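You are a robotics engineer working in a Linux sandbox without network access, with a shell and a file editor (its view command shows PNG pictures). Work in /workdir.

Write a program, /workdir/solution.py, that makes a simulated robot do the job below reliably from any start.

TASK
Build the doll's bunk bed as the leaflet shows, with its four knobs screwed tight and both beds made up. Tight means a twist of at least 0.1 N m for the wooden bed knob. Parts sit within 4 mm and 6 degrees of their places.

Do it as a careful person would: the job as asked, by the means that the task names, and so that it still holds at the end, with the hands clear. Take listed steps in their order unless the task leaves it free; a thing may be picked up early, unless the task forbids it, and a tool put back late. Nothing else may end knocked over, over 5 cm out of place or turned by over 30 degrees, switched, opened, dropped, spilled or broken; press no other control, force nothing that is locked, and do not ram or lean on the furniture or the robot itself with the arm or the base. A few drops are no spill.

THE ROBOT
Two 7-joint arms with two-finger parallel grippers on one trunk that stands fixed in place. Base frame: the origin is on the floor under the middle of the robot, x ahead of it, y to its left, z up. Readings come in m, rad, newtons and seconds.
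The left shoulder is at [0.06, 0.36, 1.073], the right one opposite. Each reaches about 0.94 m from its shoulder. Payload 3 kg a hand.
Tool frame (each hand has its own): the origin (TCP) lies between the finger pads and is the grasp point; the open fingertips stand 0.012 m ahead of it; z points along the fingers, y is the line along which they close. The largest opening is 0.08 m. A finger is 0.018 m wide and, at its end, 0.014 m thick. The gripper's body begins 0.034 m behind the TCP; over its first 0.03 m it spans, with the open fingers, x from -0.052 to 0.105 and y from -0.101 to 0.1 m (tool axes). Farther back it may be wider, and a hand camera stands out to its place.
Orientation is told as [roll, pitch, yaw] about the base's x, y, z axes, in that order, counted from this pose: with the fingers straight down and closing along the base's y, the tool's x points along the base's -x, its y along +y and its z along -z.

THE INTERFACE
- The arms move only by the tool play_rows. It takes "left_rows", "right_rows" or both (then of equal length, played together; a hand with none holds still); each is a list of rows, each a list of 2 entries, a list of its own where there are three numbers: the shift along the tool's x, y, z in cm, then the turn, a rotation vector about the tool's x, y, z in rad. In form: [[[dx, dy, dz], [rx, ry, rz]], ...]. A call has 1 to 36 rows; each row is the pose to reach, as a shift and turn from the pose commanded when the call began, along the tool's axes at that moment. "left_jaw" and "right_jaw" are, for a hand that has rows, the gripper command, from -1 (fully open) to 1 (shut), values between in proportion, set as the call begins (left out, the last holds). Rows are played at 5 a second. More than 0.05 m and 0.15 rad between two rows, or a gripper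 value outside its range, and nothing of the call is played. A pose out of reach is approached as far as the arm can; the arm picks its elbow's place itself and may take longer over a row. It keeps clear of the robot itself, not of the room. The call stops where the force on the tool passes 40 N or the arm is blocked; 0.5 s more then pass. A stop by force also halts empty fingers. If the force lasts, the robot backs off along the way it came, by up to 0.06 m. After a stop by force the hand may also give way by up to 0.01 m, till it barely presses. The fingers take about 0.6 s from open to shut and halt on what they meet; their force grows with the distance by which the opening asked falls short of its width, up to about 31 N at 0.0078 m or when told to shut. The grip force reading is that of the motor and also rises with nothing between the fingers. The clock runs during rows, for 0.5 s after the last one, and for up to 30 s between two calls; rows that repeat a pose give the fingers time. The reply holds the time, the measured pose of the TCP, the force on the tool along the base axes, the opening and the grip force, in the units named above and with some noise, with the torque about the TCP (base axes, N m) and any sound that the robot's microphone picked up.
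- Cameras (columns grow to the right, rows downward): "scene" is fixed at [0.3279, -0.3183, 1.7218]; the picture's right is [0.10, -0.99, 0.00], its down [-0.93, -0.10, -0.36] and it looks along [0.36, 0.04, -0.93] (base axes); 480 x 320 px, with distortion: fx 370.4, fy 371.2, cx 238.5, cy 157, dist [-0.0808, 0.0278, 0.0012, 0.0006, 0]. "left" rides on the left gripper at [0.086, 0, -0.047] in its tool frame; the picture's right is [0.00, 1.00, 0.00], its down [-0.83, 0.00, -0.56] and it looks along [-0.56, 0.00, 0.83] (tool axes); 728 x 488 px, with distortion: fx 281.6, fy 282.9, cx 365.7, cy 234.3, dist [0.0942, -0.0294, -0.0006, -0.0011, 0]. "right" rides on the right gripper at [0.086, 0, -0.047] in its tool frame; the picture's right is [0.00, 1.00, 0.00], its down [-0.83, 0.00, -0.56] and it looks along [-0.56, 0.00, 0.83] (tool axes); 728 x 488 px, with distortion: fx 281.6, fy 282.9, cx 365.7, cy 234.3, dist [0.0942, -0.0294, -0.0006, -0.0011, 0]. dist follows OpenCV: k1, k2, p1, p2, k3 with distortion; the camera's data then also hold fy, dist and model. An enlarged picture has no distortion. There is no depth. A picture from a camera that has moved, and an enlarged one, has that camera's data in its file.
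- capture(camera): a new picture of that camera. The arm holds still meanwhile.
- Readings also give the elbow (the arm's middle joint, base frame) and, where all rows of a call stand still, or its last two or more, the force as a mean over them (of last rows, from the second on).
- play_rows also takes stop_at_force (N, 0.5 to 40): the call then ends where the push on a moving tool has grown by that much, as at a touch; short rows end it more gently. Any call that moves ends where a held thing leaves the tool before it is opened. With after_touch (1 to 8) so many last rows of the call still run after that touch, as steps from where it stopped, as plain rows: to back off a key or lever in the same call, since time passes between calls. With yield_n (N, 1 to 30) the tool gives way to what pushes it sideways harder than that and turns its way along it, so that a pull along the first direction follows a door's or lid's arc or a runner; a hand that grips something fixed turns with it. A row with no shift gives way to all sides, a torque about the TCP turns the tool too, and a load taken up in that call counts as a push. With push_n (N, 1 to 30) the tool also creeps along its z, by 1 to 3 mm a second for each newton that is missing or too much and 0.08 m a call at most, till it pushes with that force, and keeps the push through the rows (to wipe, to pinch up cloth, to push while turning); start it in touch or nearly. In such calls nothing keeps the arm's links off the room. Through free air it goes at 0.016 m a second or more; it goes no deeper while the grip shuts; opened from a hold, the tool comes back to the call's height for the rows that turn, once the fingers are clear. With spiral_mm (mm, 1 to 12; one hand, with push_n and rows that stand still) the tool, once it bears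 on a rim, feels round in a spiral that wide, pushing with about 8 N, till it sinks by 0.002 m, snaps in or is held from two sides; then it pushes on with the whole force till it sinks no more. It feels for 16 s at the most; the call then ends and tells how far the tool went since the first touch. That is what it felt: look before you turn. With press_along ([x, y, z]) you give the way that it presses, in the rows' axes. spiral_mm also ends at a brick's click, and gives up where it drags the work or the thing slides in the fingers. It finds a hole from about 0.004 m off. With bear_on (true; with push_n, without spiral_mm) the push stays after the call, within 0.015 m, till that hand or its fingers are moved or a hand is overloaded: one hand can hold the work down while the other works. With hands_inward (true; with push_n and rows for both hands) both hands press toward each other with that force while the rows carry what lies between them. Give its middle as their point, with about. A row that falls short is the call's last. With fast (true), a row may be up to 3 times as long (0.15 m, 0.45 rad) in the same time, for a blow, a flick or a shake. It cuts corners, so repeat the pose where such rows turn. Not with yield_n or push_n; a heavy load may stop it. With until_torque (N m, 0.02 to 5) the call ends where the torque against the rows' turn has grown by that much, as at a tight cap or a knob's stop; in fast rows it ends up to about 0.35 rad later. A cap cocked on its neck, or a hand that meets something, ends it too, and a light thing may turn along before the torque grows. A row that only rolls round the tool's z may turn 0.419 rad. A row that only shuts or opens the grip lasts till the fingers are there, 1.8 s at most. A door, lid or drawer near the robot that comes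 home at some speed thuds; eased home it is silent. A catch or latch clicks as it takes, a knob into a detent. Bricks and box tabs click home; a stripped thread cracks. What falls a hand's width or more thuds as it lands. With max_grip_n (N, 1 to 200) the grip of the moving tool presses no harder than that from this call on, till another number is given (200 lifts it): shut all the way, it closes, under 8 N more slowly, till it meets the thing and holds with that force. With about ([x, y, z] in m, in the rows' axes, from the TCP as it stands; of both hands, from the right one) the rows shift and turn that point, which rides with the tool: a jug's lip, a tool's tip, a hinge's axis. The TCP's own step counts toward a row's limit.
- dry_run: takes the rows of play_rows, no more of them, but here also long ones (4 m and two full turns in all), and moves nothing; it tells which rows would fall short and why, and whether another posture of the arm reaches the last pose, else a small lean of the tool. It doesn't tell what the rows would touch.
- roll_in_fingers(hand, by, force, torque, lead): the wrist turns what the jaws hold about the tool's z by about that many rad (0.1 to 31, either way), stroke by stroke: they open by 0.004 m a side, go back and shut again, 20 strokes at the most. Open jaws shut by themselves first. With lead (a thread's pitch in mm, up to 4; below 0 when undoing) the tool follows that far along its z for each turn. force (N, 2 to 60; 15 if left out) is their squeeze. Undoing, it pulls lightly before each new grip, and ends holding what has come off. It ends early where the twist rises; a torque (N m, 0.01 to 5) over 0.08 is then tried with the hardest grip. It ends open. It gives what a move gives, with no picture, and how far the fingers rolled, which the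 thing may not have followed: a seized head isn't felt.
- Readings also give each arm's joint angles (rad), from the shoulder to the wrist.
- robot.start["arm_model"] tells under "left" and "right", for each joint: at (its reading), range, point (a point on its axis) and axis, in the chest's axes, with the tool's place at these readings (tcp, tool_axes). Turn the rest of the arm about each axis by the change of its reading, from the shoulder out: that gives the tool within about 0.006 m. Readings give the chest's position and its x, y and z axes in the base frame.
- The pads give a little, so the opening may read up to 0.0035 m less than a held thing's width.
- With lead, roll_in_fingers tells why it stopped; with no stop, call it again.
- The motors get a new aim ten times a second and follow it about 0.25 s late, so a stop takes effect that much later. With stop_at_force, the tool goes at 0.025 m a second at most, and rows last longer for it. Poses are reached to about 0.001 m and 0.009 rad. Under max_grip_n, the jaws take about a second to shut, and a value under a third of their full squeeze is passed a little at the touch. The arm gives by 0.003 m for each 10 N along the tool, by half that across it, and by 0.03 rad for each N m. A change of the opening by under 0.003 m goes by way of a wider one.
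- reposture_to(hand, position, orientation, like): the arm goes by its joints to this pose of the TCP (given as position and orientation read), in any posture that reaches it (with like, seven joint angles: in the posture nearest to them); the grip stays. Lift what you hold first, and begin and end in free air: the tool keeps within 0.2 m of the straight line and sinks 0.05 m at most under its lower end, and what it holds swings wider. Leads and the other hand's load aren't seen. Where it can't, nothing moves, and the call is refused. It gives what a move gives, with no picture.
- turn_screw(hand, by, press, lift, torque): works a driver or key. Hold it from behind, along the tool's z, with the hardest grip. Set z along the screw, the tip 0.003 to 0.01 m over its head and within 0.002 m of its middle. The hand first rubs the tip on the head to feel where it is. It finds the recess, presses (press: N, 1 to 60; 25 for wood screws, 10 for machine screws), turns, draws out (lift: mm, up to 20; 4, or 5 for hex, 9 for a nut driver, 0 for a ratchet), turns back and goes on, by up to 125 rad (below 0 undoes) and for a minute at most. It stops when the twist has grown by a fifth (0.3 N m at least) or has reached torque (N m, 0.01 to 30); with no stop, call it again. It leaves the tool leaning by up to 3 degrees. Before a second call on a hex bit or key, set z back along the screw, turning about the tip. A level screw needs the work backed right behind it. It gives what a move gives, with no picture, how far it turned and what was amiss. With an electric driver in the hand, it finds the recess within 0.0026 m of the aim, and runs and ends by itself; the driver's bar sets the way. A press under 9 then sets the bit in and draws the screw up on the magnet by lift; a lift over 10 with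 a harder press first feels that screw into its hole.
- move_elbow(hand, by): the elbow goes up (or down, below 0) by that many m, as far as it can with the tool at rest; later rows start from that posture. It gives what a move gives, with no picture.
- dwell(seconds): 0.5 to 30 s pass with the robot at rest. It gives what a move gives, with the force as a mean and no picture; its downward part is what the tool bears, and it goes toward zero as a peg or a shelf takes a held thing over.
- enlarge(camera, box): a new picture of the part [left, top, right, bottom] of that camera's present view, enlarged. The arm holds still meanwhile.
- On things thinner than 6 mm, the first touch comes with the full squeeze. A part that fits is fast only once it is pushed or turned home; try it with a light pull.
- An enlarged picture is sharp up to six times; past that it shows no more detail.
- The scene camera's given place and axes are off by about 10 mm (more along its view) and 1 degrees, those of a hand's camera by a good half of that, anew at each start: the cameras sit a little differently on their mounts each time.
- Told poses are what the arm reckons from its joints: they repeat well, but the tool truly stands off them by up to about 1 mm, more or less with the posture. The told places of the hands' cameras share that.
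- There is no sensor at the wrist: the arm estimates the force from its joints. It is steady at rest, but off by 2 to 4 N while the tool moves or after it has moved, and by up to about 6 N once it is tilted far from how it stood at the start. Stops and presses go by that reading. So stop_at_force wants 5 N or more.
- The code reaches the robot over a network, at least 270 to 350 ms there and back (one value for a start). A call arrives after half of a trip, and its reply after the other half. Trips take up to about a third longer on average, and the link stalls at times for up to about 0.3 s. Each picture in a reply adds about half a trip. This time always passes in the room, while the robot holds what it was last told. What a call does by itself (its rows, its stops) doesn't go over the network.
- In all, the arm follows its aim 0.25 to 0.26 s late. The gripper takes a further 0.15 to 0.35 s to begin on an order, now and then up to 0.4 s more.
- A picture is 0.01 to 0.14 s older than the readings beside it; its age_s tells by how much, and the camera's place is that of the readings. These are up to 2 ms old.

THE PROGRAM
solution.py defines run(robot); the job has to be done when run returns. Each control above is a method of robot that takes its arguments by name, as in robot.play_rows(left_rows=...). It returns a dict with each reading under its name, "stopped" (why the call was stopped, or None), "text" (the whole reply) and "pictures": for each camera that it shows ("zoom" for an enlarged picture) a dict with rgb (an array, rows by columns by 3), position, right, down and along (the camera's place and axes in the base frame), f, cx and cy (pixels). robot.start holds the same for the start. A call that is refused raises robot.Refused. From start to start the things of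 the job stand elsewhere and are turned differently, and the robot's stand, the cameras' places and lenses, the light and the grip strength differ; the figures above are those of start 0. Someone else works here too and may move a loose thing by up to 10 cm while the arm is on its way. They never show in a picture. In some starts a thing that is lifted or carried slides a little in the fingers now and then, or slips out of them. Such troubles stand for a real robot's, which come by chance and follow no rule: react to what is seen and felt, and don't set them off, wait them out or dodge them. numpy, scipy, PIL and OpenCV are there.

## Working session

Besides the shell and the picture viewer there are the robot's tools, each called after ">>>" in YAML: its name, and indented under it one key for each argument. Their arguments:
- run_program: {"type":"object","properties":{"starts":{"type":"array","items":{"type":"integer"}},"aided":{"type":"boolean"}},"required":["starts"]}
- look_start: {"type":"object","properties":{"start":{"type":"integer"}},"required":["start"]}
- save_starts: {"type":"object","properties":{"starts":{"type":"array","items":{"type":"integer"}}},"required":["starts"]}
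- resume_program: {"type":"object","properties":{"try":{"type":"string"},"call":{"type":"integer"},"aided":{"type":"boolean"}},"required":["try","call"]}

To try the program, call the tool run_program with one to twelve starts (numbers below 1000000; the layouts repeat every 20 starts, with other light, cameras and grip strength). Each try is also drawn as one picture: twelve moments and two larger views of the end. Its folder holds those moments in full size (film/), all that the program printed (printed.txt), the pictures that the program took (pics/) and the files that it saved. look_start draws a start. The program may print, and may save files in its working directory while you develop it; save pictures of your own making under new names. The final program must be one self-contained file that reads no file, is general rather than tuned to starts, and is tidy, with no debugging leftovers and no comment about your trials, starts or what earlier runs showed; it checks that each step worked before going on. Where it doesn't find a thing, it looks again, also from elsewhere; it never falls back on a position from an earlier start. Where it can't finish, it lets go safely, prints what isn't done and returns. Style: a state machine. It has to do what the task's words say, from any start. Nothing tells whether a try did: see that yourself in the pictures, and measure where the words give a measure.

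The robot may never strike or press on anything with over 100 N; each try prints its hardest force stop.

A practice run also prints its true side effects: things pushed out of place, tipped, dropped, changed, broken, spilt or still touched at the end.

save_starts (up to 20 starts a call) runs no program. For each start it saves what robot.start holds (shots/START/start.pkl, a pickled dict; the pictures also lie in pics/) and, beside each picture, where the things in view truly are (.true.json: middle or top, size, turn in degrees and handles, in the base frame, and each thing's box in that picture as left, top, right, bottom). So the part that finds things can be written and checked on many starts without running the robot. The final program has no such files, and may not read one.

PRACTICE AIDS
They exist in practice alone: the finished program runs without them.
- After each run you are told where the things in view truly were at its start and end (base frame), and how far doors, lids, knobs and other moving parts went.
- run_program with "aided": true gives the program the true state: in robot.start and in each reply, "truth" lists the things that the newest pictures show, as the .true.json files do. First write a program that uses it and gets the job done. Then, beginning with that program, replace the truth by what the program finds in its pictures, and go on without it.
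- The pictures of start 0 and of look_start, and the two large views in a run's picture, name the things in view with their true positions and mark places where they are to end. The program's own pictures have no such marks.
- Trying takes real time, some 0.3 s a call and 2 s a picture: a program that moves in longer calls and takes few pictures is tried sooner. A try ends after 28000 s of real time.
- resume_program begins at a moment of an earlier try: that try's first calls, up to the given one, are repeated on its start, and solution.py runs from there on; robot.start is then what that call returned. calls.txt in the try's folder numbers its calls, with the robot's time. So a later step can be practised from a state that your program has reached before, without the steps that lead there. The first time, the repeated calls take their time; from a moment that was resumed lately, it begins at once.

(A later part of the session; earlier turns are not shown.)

```bash
cd /workdir; sed -n 312,355p src/d_job.py; cat src/c_arms.py
```

```text
            raise Trouble("the lower frame does not show clearly")
        correction, frame.pose, error = calibrate(sightings, pose)
        if error > 0.6:
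            raise Trouble("the views of the lower frame do not agree")
        self.right.correction = correction
        for view in views:
            view.pose = view.told @ correction
        self.board.pose[2, 3] = frame.pose[2, 3]
        fit(views, [], [self.board], ON_A_LEVEL, 6)
        self.built = [frame]
        self.take_stock(views)
        return self.choose

    def survey(self):
        """Looks over the whole board and round the last part in hand; if the next part does not show, elsewhere."""
        views = self.overview()
        if self.part:
            views += self.views_around(self.part)
        self.take_stock(views)
        for target, yaw in (((-150, 60, 0), 20), ((0, 90, 0), 120), ((150, 60, 0), 160)):
            if self.steps and not self.candidates():
                views.append(self.look_from(target, 330, yaw, 80))
                self.take_stock(views)
        if self.steps and not self.candidates():
            raise Trouble(f"no {self.step.kind.name} is to be seen")
        return self.choose

    # -- states: putting a part in its place

    def route(self, part, without=None):
        relief = Relief(self.board, [thing for thing in self.standing if thing not in (part, without)])
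        return plan_route(self.right, relief, part.kind, part.pose, self.goal, upright=part.kind is KNOB)

    def choose(self):
        self.steps = [step for step in self.steps if step.base is not BOARD]
        if self.right.twisted:
            self.park(self.right)
        if self.slack_knobs and self.step.kind is not KNOB:
            return self.tighten_knobs
        if not self.steps:
            return self.inspect
        if not self.candidates():
            return self.survey
        for part in self.candidates():


# ---------------------------------------------------------------- the arms

DOWN = turn(y=180)
CAMERA_AT, CAMERA_PITCH = np.array([86.0, 0, -47]), 34.2
WRIST_RANGE = 150
STROKE = 272
REACH = 708
PITCHES = range(-66, 67, 6)
THREAD_PITCH = 1.0


class Trouble(Exception):
    """A step did not work out."""


def tool_pose(position, yaw, pitch=0.0, roll=0.0):
    """At yaw 0 the camera is on the -x side of the fingers; a pitch above 0 raises that side."""
    return shift(*position) @ turn(z=yaw) @ turn(x=roll) @ turn(y=pitch) @ DOWN


def looking_at(target, distance, yaw, slope):
    """The tool pose whose camera looks at target from a distance, heading yaw and down by slope."""
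    pose = tool_pose((0, 0, 0), yaw, slope - 90 + CAMERA_PITCH)
    camera = place(turn(z=yaw) @ turn(y=slope), (-distance, 0, 0)) + target
    return shift(*(camera - place(pose, CAMERA_AT))) @ pose


class Arm:
    def __init__(self, robot, side, readings):
        self.robot, self.side, self.readings = robot, side, readings
        first_joint = readings["arm_model"][side]["point"][0]
        self.shoulder = 1000 * (np.array(readings["chest position"]) + first_joint @ np.array(readings["chest axes"]))
        self.outward = 1 if side == "left" else -1
        self.usual_posture = readings[side + "_joint angles"]
        self.correction, self.gains = np.eye(4), 1.0
        self.aim = self.pose        # the pose that the arm was last told, from which its rows count

    @property
    def pose(self):
        pose = shift(*(1000 * np.array(self.readings[self.side + "_position"])))
        pose[:3, :3] = Rotation.from_euler("xyz", self.readings[self.side + "_orientation"]).as_matrix()
        return pose @ DOWN

    @property
    def opening(self):
        return 1000 * self.readings[self.side + "_gripper_width"]

    @property
    def twisted(self):
        """Whether the upper arm has wound itself far round; so it reaches less far and knows its pose less well."""
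        return abs(self.readings[self.side + "_joint angles"][2] - self.usual_posture[2]) > 1.35

    def holds(self, width):
        return self.opening > width - 3.5 and self.readings[self.side + "_finger_force"] > 1.5

    def call(self, control, **arguments):
        try:
            reply = getattr(self.robot, control)(**arguments)
        except self.robot.Refused as refusal:
            raise Trouble(f"{control} was refused: {refusal}") from refusal
        if self.side + "_position" in reply:
            self.readings.update(reply)
        return reply

    # -- where the tool can go

    def attitude(self, pose):
        """The tool's lean as a level rotation vector, its yaw, and the wrist's turn from the middle of its range."""
        axis = np.cross(-Z, pose[:3, 2])
        leaning = unit(axis) * np.degrees(np.arctan2(np.linalg.norm(axis), -pose[2, 2]))
        middle = heading(pose[:3, 3] - self.shoulder) - 45 * self.outward
        wrist = (heading(-(turn(*-leaning) @ pose)[:3, 0]) - middle + 180) % 360 - 180
        return leaning, middle + wrist, wrist

    def upright(self, position, wrist):
        """The pose with the fingers straight down and the wrist at a given turn."""
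        return tool_pose(position, heading(position - self.shoulder) - 45 * self.outward + wrist)

    def reaches(self, pose):
        flange = place(pose, (0, 0, -207)) - self.shoulder
        along = flange @ pose[:3, 2]
        stretch = np.hypot(np.sqrt(flange @ flange - along ** 2) - 88, along)
        return 230 < stretch < REACH and abs(self.attitude(pose)[2]) <= WRIST_RANGE + 1

    def clearance(self, relief, pose, points, wide=False):
        """How far the wrist and these points of the tool are above the relief."""
        towards = heading(place(inverse(pose), self.shoulder))
        return relief.gap(pose, np.vstack([points, place(turn(z=towards), WRIST_POINTS)]), wide)

    def path(self, start, goal, stride=40.0):
        """Poses from start to goal that turn the wrist the way it can go."""
        a, b = (np.r_[pose[:3, 3], leaning, yaw] for pose in (start, goal) for leaning, yaw, _ in [self.attitude(pose)])
        swing = np.linalg.norm(b[3:6] - a[3:6]) + abs(b[6] - a[6])
        count = int(max(np.linalg.norm(b[:3] - a[:3]) / stride, swing / 8)) + 1
        return [nudge(c[:6]) @ turn(z=c[6]) @ DOWN for c in np.linspace(a, b, count + 1)[1:]]

    # -- moving

    def play(self, rows, opening=None, **options):
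        """Plays rows of shifts (mm) and turns (degrees) in the tool's axes; returns why they stopped, if they did."""
        options[self.side + "_rows"] = [[[v / 10 for v in row[:3]], np.radians(row[3:]).tolist()]
                                        for row in np.array(rows, float).tolist()]
        if opening is not None:
            options[self.side + "_jaw"] = float(np.clip(1 - opening / 40, -1, 1))
        aim = self.aim @ nudge(rows[-1])
        stopped = self.call("play_rows", **options)["stopped"]
        miss = steps_to(aim, self.pose)     # a small one is the arm's own scatter, which says little about its aim
        self.aim = aim @ nudge(miss if stopped or "push_n" in options else miss * np.clip(np.abs(miss) / 3, 0.2, 1))
        return stopped

    def follow(self, poses, **options):
        while poses:
            rows = []
            for pose in poses[:36]:
                rows.append(steps_to(self.aim, pose))
                if np.linalg.norm(rows[-1][3:]) > 150:
                    break
            stopped = self.play(rows, **options)
            if stopped:
                return stopped
            poses = poses[len(rows):]
            if poses:
                poses = self.path(self.aim, poses[0]) + poses[1:]
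        return None

    def move(self, *waypoints, stride=40.0, **options):
        """Goes through free air."""
        poses, start = [], self.aim
        for goal in waypoints:
            if max(difference(start, goal)) > 1 or goal is waypoints[-1]:
                poses += poses[-1:] + self.path(start, goal, stride)
                start = goal
        stopped = self.follow(poses, **options)
        if not stopped and max(difference(self.pose, waypoints[-1])) > 3:
            stopped = self.follow(self.path(self.aim, waypoints[-1], stride))
        distance, angle = difference(self.pose, waypoints[-1])
        if stopped or distance > 5 or angle > 4:
            raise Trouble(f"the {self.side} hand did not arrive: {stopped or 'it fell short'}")

    def feel_to(self, *waypoints, force=8.0):
        """Goes slowly, and returns whether it met something."""
        poses = [pose for start, goal in zip([self.aim, *waypoints], waypoints) for pose in self.path(start, goal, 4.0)]
        return bool(self.follow(poses, stop_at_force=force))

    def press(self, force, rows=3, **options):
        return self.play(np.zeros((rows, 6)), push_n=force, press_along=(-self.pose[2, :3]).tolist(), **options)

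    def set_fingers(self, opening, **options):
        self.play(np.zeros((1, 6)), opening, **options)

    def roll(self, angle, sink=0.0, stride=23.5, wait=0, lift=0.0, **options):
        """Waits some rows for the fingers, then lifts, and rolls about the tool's z (clockwise from above)."""
        shares = np.linspace(0, 1, int(abs(angle) / stride) + 2)[0 if lift else 1:]
        rows = np.outer(shares, (0, 0, sink, 0, 0, angle)) - (0, 0, lift, 0, 0, 0)
        return self.play(np.vstack([np.zeros((wait, 6)), rows]), **options)

    def untwist(self):
        self.call("reposture_to", hand=self.side, like=self.usual_posture,
                  **{name: self.readings[f"{self.side}_{name}"] for name in ("position", "orientation")})
        self.aim = self.pose

    def test_twist(self, torque, squeeze):
        """Turns what the fingers hold on a little and lets go; returns whether it stood against this torque."""
        reply = self.call("roll_in_fingers", hand=self.side, by=1.0, force=squeeze, torque=torque)
        self.aim = self.pose
        return "rose to the torque" in (reply["stopped"] or "")

    # -- looking

    def look(self):
        return self.view(self.call("capture", camera=self.side)["pictures"][self.side])

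    def zoom(self, wide, points):
        """An enlarged picture of the part of a wide one where these points lie."""
        pixels = wide.raw_pixels(points).clip(0, wide.size)
        size = np.clip((np.ptp(pixels, axis=0) / wide.size).max() * 1.1, 1 / 5, 0.8) * wide.size
        corner = ((pixels.min(0) + pixels.max(0) - size) / 2).clip(0, wide.size - size)
        box = [int(v) for v in (*corner, *(corner + size))]
        return self.view(self.call("enlarge", camera=self.side, box=box)["pictures"]["zoom"])

    def view(self, picture):
        view = View(picture, self.correction, self.gains, [Thing(Model(finger_shapes(self.opening)), self.pose)])
        self.gains = view.gains
        return view


class Relief:
    """The heights of things above the board, cell by cell; the leaflet leans behind its far edge."""

    HALF = np.array([700, 500])

    def __init__(self, board, things):
        self.frame = inverse(board.pose)
        y, x = np.indices(2 * self.HALF[::-1], np.float32) - self.HALF[::-1, None, None].astype(np.float32)
        self.heights = np.clip(2 * (y - 172), -9, np.where(np.abs(x) < 255, 260, -9)).astype(np.float32)
        solids = [place(self.frame @ thing.pose, shape.corners) for thing in [board, *things]
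                  for shape in thing.model.shapes]
        leaflet = self.heights.copy()
        for corners in sorted(solids, key=lambda c: c[:, 2].max()):
            rim = cv2.convexHull(np.round(corners[:, :2] + self.HALF).astype(np.int32))
            cv2.fillConvexPoly(self.heights, rim, float(corners[:, 2].max()))
        self.wide = np.maximum(cv2.dilate(self.heights - np.maximum(leaflet, 0), np.ones((25, 25))), leaflet)

    def gap(self, pose, points, wide=False):
        """How far points at a pose are above what is under them, or with wide, under and near them."""
        local = place(self.frame @ pose, points)
        x, y = (np.round(local[:, :2]).astype(int) + self.HALF).clip(0, 2 * self.HALF - 1).T
        return (local[:, 2] - (self.wide if wide else self.heights)[y, x]).min()

    def free_places(self, count):
        """The places on the board that have the most room about them."""
        room = cv2.distanceTransform((self.heights < 1).astype(np.uint8), cv2.DIST_L2, 3)
        y, x = np.indices(room.shape) - self.HALF[::-1, None, None]
        room = np.minimum(room, 2 * np.minimum(BOARD_HALF[0] - np.abs(x), BOARD_HALF[1] - np.abs(y)))
        for _ in range(count):
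            i = np.unravel_index(room.argmax(), room.shape)
            yield inverse(self.frame) @ shift(x[i], y[i])
            room[np.hypot(x - x[i], y - y[i]) < 70] = 0

    def set_downs(self, kind):
        """The poses in which a part could lie on the board by itself."""
        for spot, rest, angle in itertools.product(self.free_places(5), kind.rests, range(0, 360, 45)):
            pose = spot @ turn(z=angle) @ rest
            on_board = np.abs(place(self.frame @ pose, kind.model.corners)[:, :2]) < BOARD_HALF + 5
            if on_board.all() and self.gap(pose, kind.model.points, wide=True) > -1:
                yield pose


# ---------------------------------------------------------------- planning how to take a part

BACK_OFF = shift(z=-12)
FINGER_GAP = 1.5


@dataclass
class Move:
    """How a part gets from where it is to a goal in one grip."""
    hold: np.ndarray        # the tool's pose in the part's frame
    skew: np.ndarray        # how the tool stands off that before the closing fingers have turned the part
    point: np.ndarray       # the point of the part that lies between the pads
    width: float
    twin: np.ndarray        # the one of its like orientations that it ends in
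    opening: float = 0      # with which the fingers go round it ...
    parting: float = 0      # ... and leave it


def moves_in_reach(arm, kind, start, goal, upright, rolls):
    """The grips that the arm reaches at both ends of a move, the least awkward first.

    The hand rolls by one of the rolls, or with None, as far as the part does.
    """
    ends = [(twin, goal @ twin, difference(start, goal @ twin)[1]) for twin in kind.model.twins]
    options = []
    for rank, (point, axis, width) in enumerate(kind.grips):
        for closing, pitch in itertools.product(np.outer((1, -1), start[:3, :3] @ axis), [0] if upright else PITCHES):
            slant = np.degrees(np.arcsin(np.clip(closing[2], -1, 1)))
            if abs(slant) > 46:
                break
            square = tool_pose(place(start, point), heading(closing) - 90, pitch, slant)
            hold, pick_wrist = inverse(start) @ square, arm.attitude(square)[2]
            for twin, end, swing in ends:
                put = end @ hold
                if put[2, 2] > -0.38 or upright and lean(put) > 3:
                    continue
                put_wrist = arm.attitude(put)[2]
                cost = (pitch ** 2 + lean(put) ** 2) / 300 + 0.2 * rank + (pick_wrist / 130) ** 4
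                if upright:
                    cost += abs(put_wrist - STROKE / 2) / 5 + abs(pick_wrist - put_wrist) / 100
                else:
                    cost += (put_wrist / 130) ** 4 + swing / 30
                for roll in rolls:
                    pick = square if roll is None else tool_pose(square[:3, 3], heading(closing) - 90, pitch, roll)
                    move = Move(hold, inverse(square) @ pick, np.array(point, float), width, twin)
                    options.append((cost + (0 if roll is None else abs(roll - slant) / 5), pick, put, move))
    for _, pick, put, move in sorted(options, key=lambda option: option[0]):
        if all(map(arm.reaches, (pick, put, raised(pick, 70), raised(put, 50)))):
            yield move


def comes_free(model, pose, hold, points):
    """Whether the open hand can draw back from a part and then rise, without touching it."""
    back = model.cast(place(hold, points), np.tile(-hold[:3, 2], (len(points), 1)), 0.7)[0]
    up = model.cast(place(hold @ BACK_OFF, points), np.tile(pose[2, :3], (len(points), 1)), 0.7)[0]
    return back.min() > -BACK_OFF[2, 3] and np.isinf(up).all()


def plan_move(arm, relief, kind, start, goal=None, upright=False):
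    """The best move for which the hand has room, if need be with the fingers less wide open or askew; or None.

    Without a goal, it is only about taking the part.
    """
    for slack, rolls in ((kind.slack, [None]), ((6, 5), [None]), (kind.slack, [0, -15, 15])):
        for move in moves_in_reach(arm, kind, start, start if goal is None else goal, upright, rolls):
            move.opening, move.parting = move.width + np.array(slack)
            ends = [(start, move.skew, hand_points(move.opening), FINGER_GAP)]
            if goal is not None:
                ends.append((goal @ move.twin, np.eye(4), hand_points(move.parting), FINGER_GAP - kind.fall))
            for pose, skew, points, gap in ends:
                lift = max(0, gap - arm.clearance(relief, pose @ move.hold @ skew, points))
                move.hold = shift(*(lift * pose[2, :3])) @ move.hold
            x, _, z = place(inverse(move.hold), move.point)
            if abs(x) < 8.5 and abs(z) < 8.5 and all(
                    arm.clearance(relief, pose @ move.hold @ skew @ back, points) > gap - 0.5
                    and comes_free(kind.model, pose, move.hold @ skew, points)
                    for pose, skew, points, gap in ends for back in (np.eye(4), BACK_OFF)):
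                return move
    return None


def plan_set_down(arm, relief, kind, start, aside):
    """A move to a pose on the board, and where it ends: a squat part may be let go leaning, to settle by itself."""
    squat = np.ptp(place(aside, kind.model.corners)[:, 2]) < 1.2 * np.ptp(kind.model.corners, axis=0).min()
    middle = place(aside, kind.model.middle)[:2]
    for tip in [(0, 0)] + [(0, 25), (0, -25), (25, 0)] * int(squat and kind.model.radius < 30):
        end = shift(*middle, inverse(relief.frame)[2, 3]) @ kind.model.resting(shift(*-aside[:3, 3]) @ aside @ turn(*tip))
        move = plan_move(arm, relief, kind, start, end)
        if move:
            return move, end
    return None


def plan_route(arm, relief, kind, start, goal, upright):
    """The first move on the way to a goal, and where it ends: at the goal, or on the board for a new grip."""
    move = plan_move(arm, relief, kind, start, goal, upright)
    if move:
        return move, goal
    if not plan_move(arm, relief, kind, start):
        return None
    asides, nearer = list(relief.set_downs(kind)), []
    for stage in range(3):
        targets, nearer = nearer[::len(nearer) // 6 + 1], []
        for aside in asides:
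            if (any(plan_set_down(arm, relief, kind, aside, target) for target in targets) if stage
                    else plan_move(arm, relief, kind, aside, goal, upright)):
                first = plan_set_down(arm, relief, kind, start, aside)
                if first:
                    return first
                nearer.append(aside)
    return None
```

```bash
cd /workdir; cat src/a_models.py
```

```text
"""Builds the doll's bunk bed with a two-armed robot.

Lengths are in mm and poses are 4 x 4 matrices in the robot's base frame, unless said otherwise.
The bed's own x runs from the head end to the foot end, its y from the front to the back.
"""
import itertools
from contextlib import suppress
from dataclasses import dataclass

import cv2
import numpy as np
from scipy.optimize import least_squares
from scipy.spatial import ConvexHull
from scipy.spatial.transform import Rotation


# ---------------------------------------------------------------- poses

def shift(x=0.0, y=0.0, z=0.0):
    pose = np.eye(4)
    pose[:3, 3] = x, y, z
    return pose


def turn(x=0.0, y=0.0, z=0.0):
    """The pose that turns by a rotation vector given in degrees."""
    pose = np.eye(4)
    pose[:3, :3] = Rotation.from_rotvec([x, y, z], degrees=True).as_matrix()
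    return pose


def nudge(step):
    """The pose for a shift and a rotation vector in degrees, six numbers in all; or the poses for many."""
    step = np.asarray(step, float)
    pose = np.tile(np.eye(4), (*step.shape[:-1], 1, 1))
    turns = Rotation.from_rotvec(step[..., 3:].reshape(-1, 3), degrees=True).as_matrix()
    pose[..., :3, :3], pose[..., :3, 3] = turns.reshape(*step.shape[:-1], 3, 3), step[..., :3]
    return pose


def inverse(pose):
    return np.linalg.inv(pose)


def place(pose, points):
    return np.asarray(points, float) @ pose[:3, :3].T + pose[:3, 3]


def unit(vectors):
    return vectors / np.maximum(np.linalg.norm(vectors, axis=-1, keepdims=True), 1e-9)


def steps_to(start, goal):
    """The shift and the rotation vector in degrees that lead from one pose to another, in the first one's axes."""
    step = inverse(start) @ goal
    return np.r_[step[:3, 3], Rotation.from_matrix(step[:3, :3]).as_rotvec(degrees=True)]


def difference(a, b):
    """The distance and the angle between two poses."""
    return np.linalg.norm(steps_to(a, b).reshape(2, 3), axis=1)


def heading(vector):
    return np.degrees(np.arctan2(vector[1], vector[0]))


def raised(pose, height):
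    return shift(z=height) @ pose


def flip(height):
    """The pose that lays a thing of this height on its back."""
    return shift(z=height) @ turn(x=180)


def towards_z(direction):
    """The shortest turn that makes a direction point up."""
    axis = np.cross(direction, (0, 0, 1))
    return turn(*unit(axis) * np.degrees(np.arctan2(np.linalg.norm(axis), direction[2]))) if axis.any() else (
        turn(x=180 * (direction[2] < 0)))


def lean(pose):
    """How far a pose's z axis is from the vertical, in degrees."""
    return np.degrees(np.arccos(min(abs(pose[2, 2]), 1.0)))


# ---------------------------------------------------------------- shapes of the parts

GREEN, WHITE, WOOD, HOLE, METAL, CLOTH, BLUE, PURPLE, ROBOT, UNKNOWN = range(10)


class Shape:
    """A convex piece of one colour."""

    def __init__(self, colour, corners):
        hull = ConvexHull(corners)
        self.colour = colour
        self.corners = hull.points[hull.vertices]
        self.planes = np.unique(hull.equations.round(4), axis=0)
        self.triangles = hull.points[hull.simplices]

    def surface(self, spacing):
        points = []
        for a, b, c in self.triangles:
            a, b, c = min(((a, b, c), (b, c, a), (c, a, b)), key=lambda t: np.linalg.norm(t[1] - t[2]))
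            s, t = (np.linspace(0, 1, int(np.linalg.norm(e) / spacing) + 2) for e in (b - a, c - b))
            points.append((a + s[:, None, None] * (b - a + t[None, :, None] * (c - b))).reshape(-1, 3))
        return np.vstack(points)


def box(colour, x, y, z):
    return Shape(colour, list(itertools.product(x, y, z)))


def block(colour, x, y, length, width, z):
    return box(colour, (x - length / 2, x + length / 2), (y - width / 2, y + width / 2), z)


def hole(x, y, width, z):
    return block(HOLE, x, y, width, width, (z - 0.5, z + 0.05))


def turned(colour, profile, x=0.0, y=0.0):
    angles = np.linspace(0, 2 * np.pi, 16, endpoint=False)
    return Shape(colour, [(x + r * np.cos(a), y + r * np.sin(a), z) for r, z in profile for a in angles])


def cushion(colour, size, radius):
    core = np.array(size) / 2 - radius
    bulges = unit(np.array([d for d in itertools.product((0, 1), repeat=3) if any(d)], float))
    signs = np.array(list(itertools.product((-1, 1), repeat=3)))
    return Shape(colour, (signs[:, None] * (core + radius * bulges)).reshape(-1, 3) + (0, 0, size[2] / 2))


class Model:
    """A rigid set of shapes; its origin is in the middle of its foot."""

    def __init__(self, shapes, twins=()):
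        self.shapes = shapes
        self.twins = [np.eye(4), *twins]
        self.colours = np.array([s.colour for s in shapes])
        self.planes = np.vstack([s.planes for s in shapes])
        self.first_plane = np.cumsum([0] + [len(s.planes) for s in shapes[:-1]])
        self.corners = np.vstack([s.corners for s in shapes])
        self.middle = (self.corners.min(0) + self.corners.max(0)) / 2
        self.radius = np.linalg.norm(self.corners - self.middle, axis=1).max()
        self._points = None

    @property
    def points(self):
        """Points spread over the surface, for clearance checks."""
        if self._points is None:
            points = np.vstack([s.surface(3.0) for s in self.shapes])
            self._points = points[np.unique(np.round(points / 2.5), axis=0, return_index=True)[1]]
        return self._points

    def resting(self, orientation):
        """The pose with this orientation in which it touches the level z = 0, its middle over the origin."""
        x, y, _ = place(orientation, self.middle)
        return shift(-x, -y, -place(orientation, self.corners)[:, 2].min()) @ orientation

    def distance(self, points):
        """Roughly how far points are outside each shape."""
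        return np.maximum.reduceat(points @ self.planes[:, :3].T + self.planes[:, 3], self.first_plane, axis=1)

    def cast(self, origins, rays, margin=0.0):
        """For each ray the distance to the first shape that it meets (inf for none) and that shape's number."""
        slope = rays @ self.planes[:, :3].T
        slope[np.abs(slope) < 1e-9] = 1e-9
        reach = -(origins @ self.planes[:, :3].T + self.planes[:, 3] - margin) / slope
        enter = np.maximum.reduceat(np.where(slope < 0, reach, -np.inf), self.first_plane, axis=1)
        leave = np.minimum.reduceat(np.where(slope > 0, reach, np.inf), self.first_plane, axis=1)
        distance = np.where((enter < leave) & (leave > 0), enter, np.inf)
        return distance.min(1), distance.argmin(1)


CORNERS = [(89, 38), (-89, 38), (89, -38), (-89, -38)]
HALF_TURN = [turn(z=180)]
QUARTER_TURNS = [turn(z=a) for a in (90, 180, 270)]


def frame_shapes(height, rail_z, socket):
    rails = (rail_z, rail_z + 16)
    shapes = [block(WHITE, x, y, 16, 16, (0, height)) for x, y in CORNERS]
    shapes += [hole(x, y, socket, height) for x, y in CORNERS]
    shapes += [block(WHITE, 0, y, 162, 10, rails) for y in (-35, 35)]
    shapes += [block(WHITE, x, 0, 10, 60, rails) for x in (-86, 86)]
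    shapes += [block(HOLE, 20.7 * i, 0, 4.2, 60, (rail_z + 4.7, rail_z + 5.05)) for i in range(-3, 4)]
    return shapes + [block(WOOD, 0, 0, 162, 60, (rail_z, rail_z + 5))]


def ladder_shapes():
    shapes = [block(WHITE, 0, -5, 24, 5, (z - 3, z + 3)) for z in range(23, 124, 25)]
    for x in (-15, 15):
        shapes += [block(WHITE, x, -5, 6, 6, (0, 131)), block(WHITE, x, 0, 6, 16, (131, 137)),
                   turned(WOOD, [(2, 123), (2, 131)], x, 5)]
    return shapes


def guard_rail_shapes():
    shapes = [block(WHITE, 0, 0, 86, 7, (26, 37))]
    for x in (-35, 35):
        shapes += [block(WHITE, x, 0, 8, 7, (10, 26)), turned(WOOD, [(2, 0), (2, 10)], x)]
    return shapes


class Thing:
    """A model at a pose."""

    def __init__(self, model, pose, kind=None, holder=None):
        self.model, self.pose, self.kind, self.holder = model, pose, kind, holder

    @property
    def corners(self):
        return place(self.pose, self.model.corners)


def merged(things, origin):
    """One model of several things, as they stand relative to a pose."""
    return Model([Shape(shape.colour, place(inverse(origin) @ thing.pose, shape.corners))
                  for thing in things for shape in thing.model.shapes])


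@dataclass(eq=False)
class Kind:
    """A kind of part, and how it is handled."""
    name: str
    model: Model
    grips: list                     # (point, closing axis, width), the best first
    slack: tuple = (20, 12)         # by how much the fingers stand wider than that: to take it, to let it go
    squeeze: float = 200            # N
    fall: float = 0                 # how far short of its place it may be let go, where the fingers have no room
    holder: Model = None            # the fixed block that it stands in at first ...
    in_holder: float = 0            # ... and how high
    lookalike: np.ndarray = None    # a half turn that only details tell apart
    tilts: tuple = ((0, 0),)        # the turns about x and y with which it can lie on a level

    @property
    def rests(self):
        return [self.model.resting(turn(*tilt)) for tilt in self.tilts]

    def headings(self, rest):
        """The range of headings over which it looks different when it rests like this."""
        return 0, 360 / sum(np.allclose(twin[:3, :3] @ rest[2, :3], rest[2, :3]) for twin in self.model.twins)


X, Y, Z = np.eye(3)
BOX_TILTS = (0, 0), (0, 90), (90, 0)


def pillow(name, colour):
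    grips = [((0, 0, z), axis, width) for z in (15, 8) for axis, width in ((Y, 44), (X, 28))]
    twins = [*HALF_TURN, flip(16), flip(16) @ turn(z=180)]
    return Kind(name, Model([cushion(colour, (28, 44, 16), 5)], twins), grips, squeeze=6, fall=1, tilts=BOX_TILTS)


BOARD = Kind("board", Model([block(GREEN, 0, 0, 760, 320, (-9, 0))]), [])
BOARD_HALF = BOARD.model.corners.max(0)[:2]
LOWER_FRAME = Kind("lower frame", Model(frame_shapes(40, 16, 8.6), HALF_TURN), [])
UPPER_FRAME = Kind("upper frame", Model(frame_shapes(16, 0, 8) + [hole(x, -35, 5, 16) for x in (-59, 11, 38, 68)]),
                   [((x, y, 19), Y, 10) for y in (-35, 35) for x in (0, -12, 12, -24, 24, -40, 40)],
                   slack=(16, 14), lookalike=turn(z=180))
MATTRESS = Kind("mattress", Model([cushion(CLOTH, (158, 56, 22), 3.5)], HALF_TURN),
                [((x, 0, z), Y, 56) for x in (0, -20, 20, -45, 45, -65, 65) for z in (18, 11, 4)]
                + [((x, 0, 11), Z, 22) for x in (-65, 65)],
                slack=(22, 12), squeeze=10, fall=5, tilts=BOX_TILTS)
BLUE_PILLOW, PURPLE_PILLOW = pillow("blue pillow", BLUE), pillow("purple pillow", PURPLE)
POST = Kind("post", Model([block(WOOD, 0, 0, 8, 8, (0, 15)), block(WHITE, 0, 0, 14, 14, (15, 90)),
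                           turned(METAL, [(3, 90), (3, 112), (1.5, 114)])], QUARTER_TURNS),
            [((0, 0, z), axis, 14) for z in (85, 70, 55, 38, 22) for axis in (X, Y)],
            holder=Model([block(WOOD, 0, 0, 24, 24, (0, 17))]), in_holder=2, tilts=((0, 90),))
KNOB = Kind("knob", Model([turned(WOOD, [(11.1, 0), (11.2, 13), (10.4, 16), (8, 18.8), (4, 20.4)])],
                          [turn(z=a) for a in range(20, 360, 20)]),
            [((0, 0, 15.5), turn(z=a)[:3, 0], 22) for a in range(0, 180, 30)] + [((0, 0, 8), Y, 22)],
            slack=(18, 10), tilts=((0, 0), (0, 90), (0, 180)))
LADDER = Kind("ladder", Model(ladder_shapes()),
              [((x, y, z), X, 6) for y, z in ((-10.5, 141.5), (-6, 133), (-4, 134), (4, 134)) for x in (-15, 15)]
              + [((0, -5, 75), X, 36)],
              slack=(9, 8), holder=Model([block(WOOD, 0, -5, 48, 17, (0, 27))]), lookalike=shift(y=-10) @ turn(z=180),
              tilts=((90, 0), (-85.6, 0)))
GUARD_RAIL = Kind("guard rail", Model(guard_rail_shapes(), HALF_TURN),
                  [((0, 0, 37), Y, 7), *[((x, y, 19), X, 8) for x in (-35, 35) for y in (-2, 2)], ((0, 0, 31.5), Z, 11)],
                  slack=(16, 9), fall=3, holder=Model([block(WOOD, 0, 0, 90, 16, (0, 12))]), in_holder=2, tilts=((90, 0),))


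@dataclass(eq=False)
class Step:
    """One step of the leaflet: a part goes to a place on a frame, and slides into it by depth."""
    kind: Kind
    base: Kind
    place: np.ndarray
    depth: float = 0
    pegged: bool = False
    stand_off: float = 0    # how far behind its place it is first held, so that the camera sees past it


LEAFLET = [
    Step(MATTRESS, LOWER_FRAME, shift(0, 0, 21), 11, stand_off=-45),
    Step(BLUE_PILLOW, LOWER_FRAME, shift(-58, 0, 43)),
    *[Step(POST, LOWER_FRAME, shift(x, y, 25), 15, True) for x, y in CORNERS],
    Step(UPPER_FRAME, LOWER_FRAME, shift(0, 0, 115), 24, True, stand_off=45),
    *[Step(KNOB, UPPER_FRAME, shift(x, y, 20), 4, True) for x, y in sorted(CORNERS)],
    Step(MATTRESS, UPPER_FRAME, shift(0, 0, 5), 11, stand_off=-45),
    Step(PURPLE_PILLOW, UPPER_FRAME, shift(-58, 0, 27)),
    Step(LADDER, UPPER_FRAME, shift(53, -40, -115), 8, True, stand_off=-35),
    Step(GUARD_RAIL, UPPER_FRAME, shift(-24, -35, 6), 10, True, stand_off=-35),
]


# ---------------------------------------------------------------- shape of a hand, in its tool frame

def finger_shapes(opening):
    shapes = []
    for side in (-1, 1):
        tip, knuckle, root = ([(x, side * (opening / 2 + y), z) for x in (-half, half) for y in span]
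                              for half, span, z in ((9, (0, 14), 12), (10, (0, 18), -10), (11, (3, 30), -36)))
        shapes += [Shape(ROBOT, tip + knuckle), Shape(ROBOT, knuckle + root)]
    return shapes


PALM = Shape(ROBOT, [(x, y, z) for half, z in ((22, -32), (36, -48), (36, -110))
                     for x in (-half, half) for y in (-104, 104)])
HAND_BODY = Model([PALM, box(ROBOT, (-56, 80), (-22, 22), (-100, -54)), box(ROBOT, (74, 114), (-24, 24), (-80, -36)),
                   turned(ROBOT, [(92, -108), (92, -140), (55, -250)])])
FINGER_POINTS = np.vstack([shape.surface(2.5) for shape in finger_shapes(0)[2:]])
BODY_POINTS = np.vstack([shape.surface(9.0) for shape in HAND_BODY.shapes])
# the forearm's end, with its x towards the elbow and its z along the tool
WRIST_POINTS = Shape(ROBOT, [(88 + x + 60 * np.cos(a), y, 60 * np.sin(a) - 207) for x in (-20, 20) for y in (-60, 135)
                             for a in np.radians(range(0, 360, 30))]).surface(12.0)


def hand_points(opening):
    finger = FINGER_POINTS + (0, opening / 2, 0)
    return np.vstack([finger, finger * (1, -1, 1), BODY_POINTS])
```

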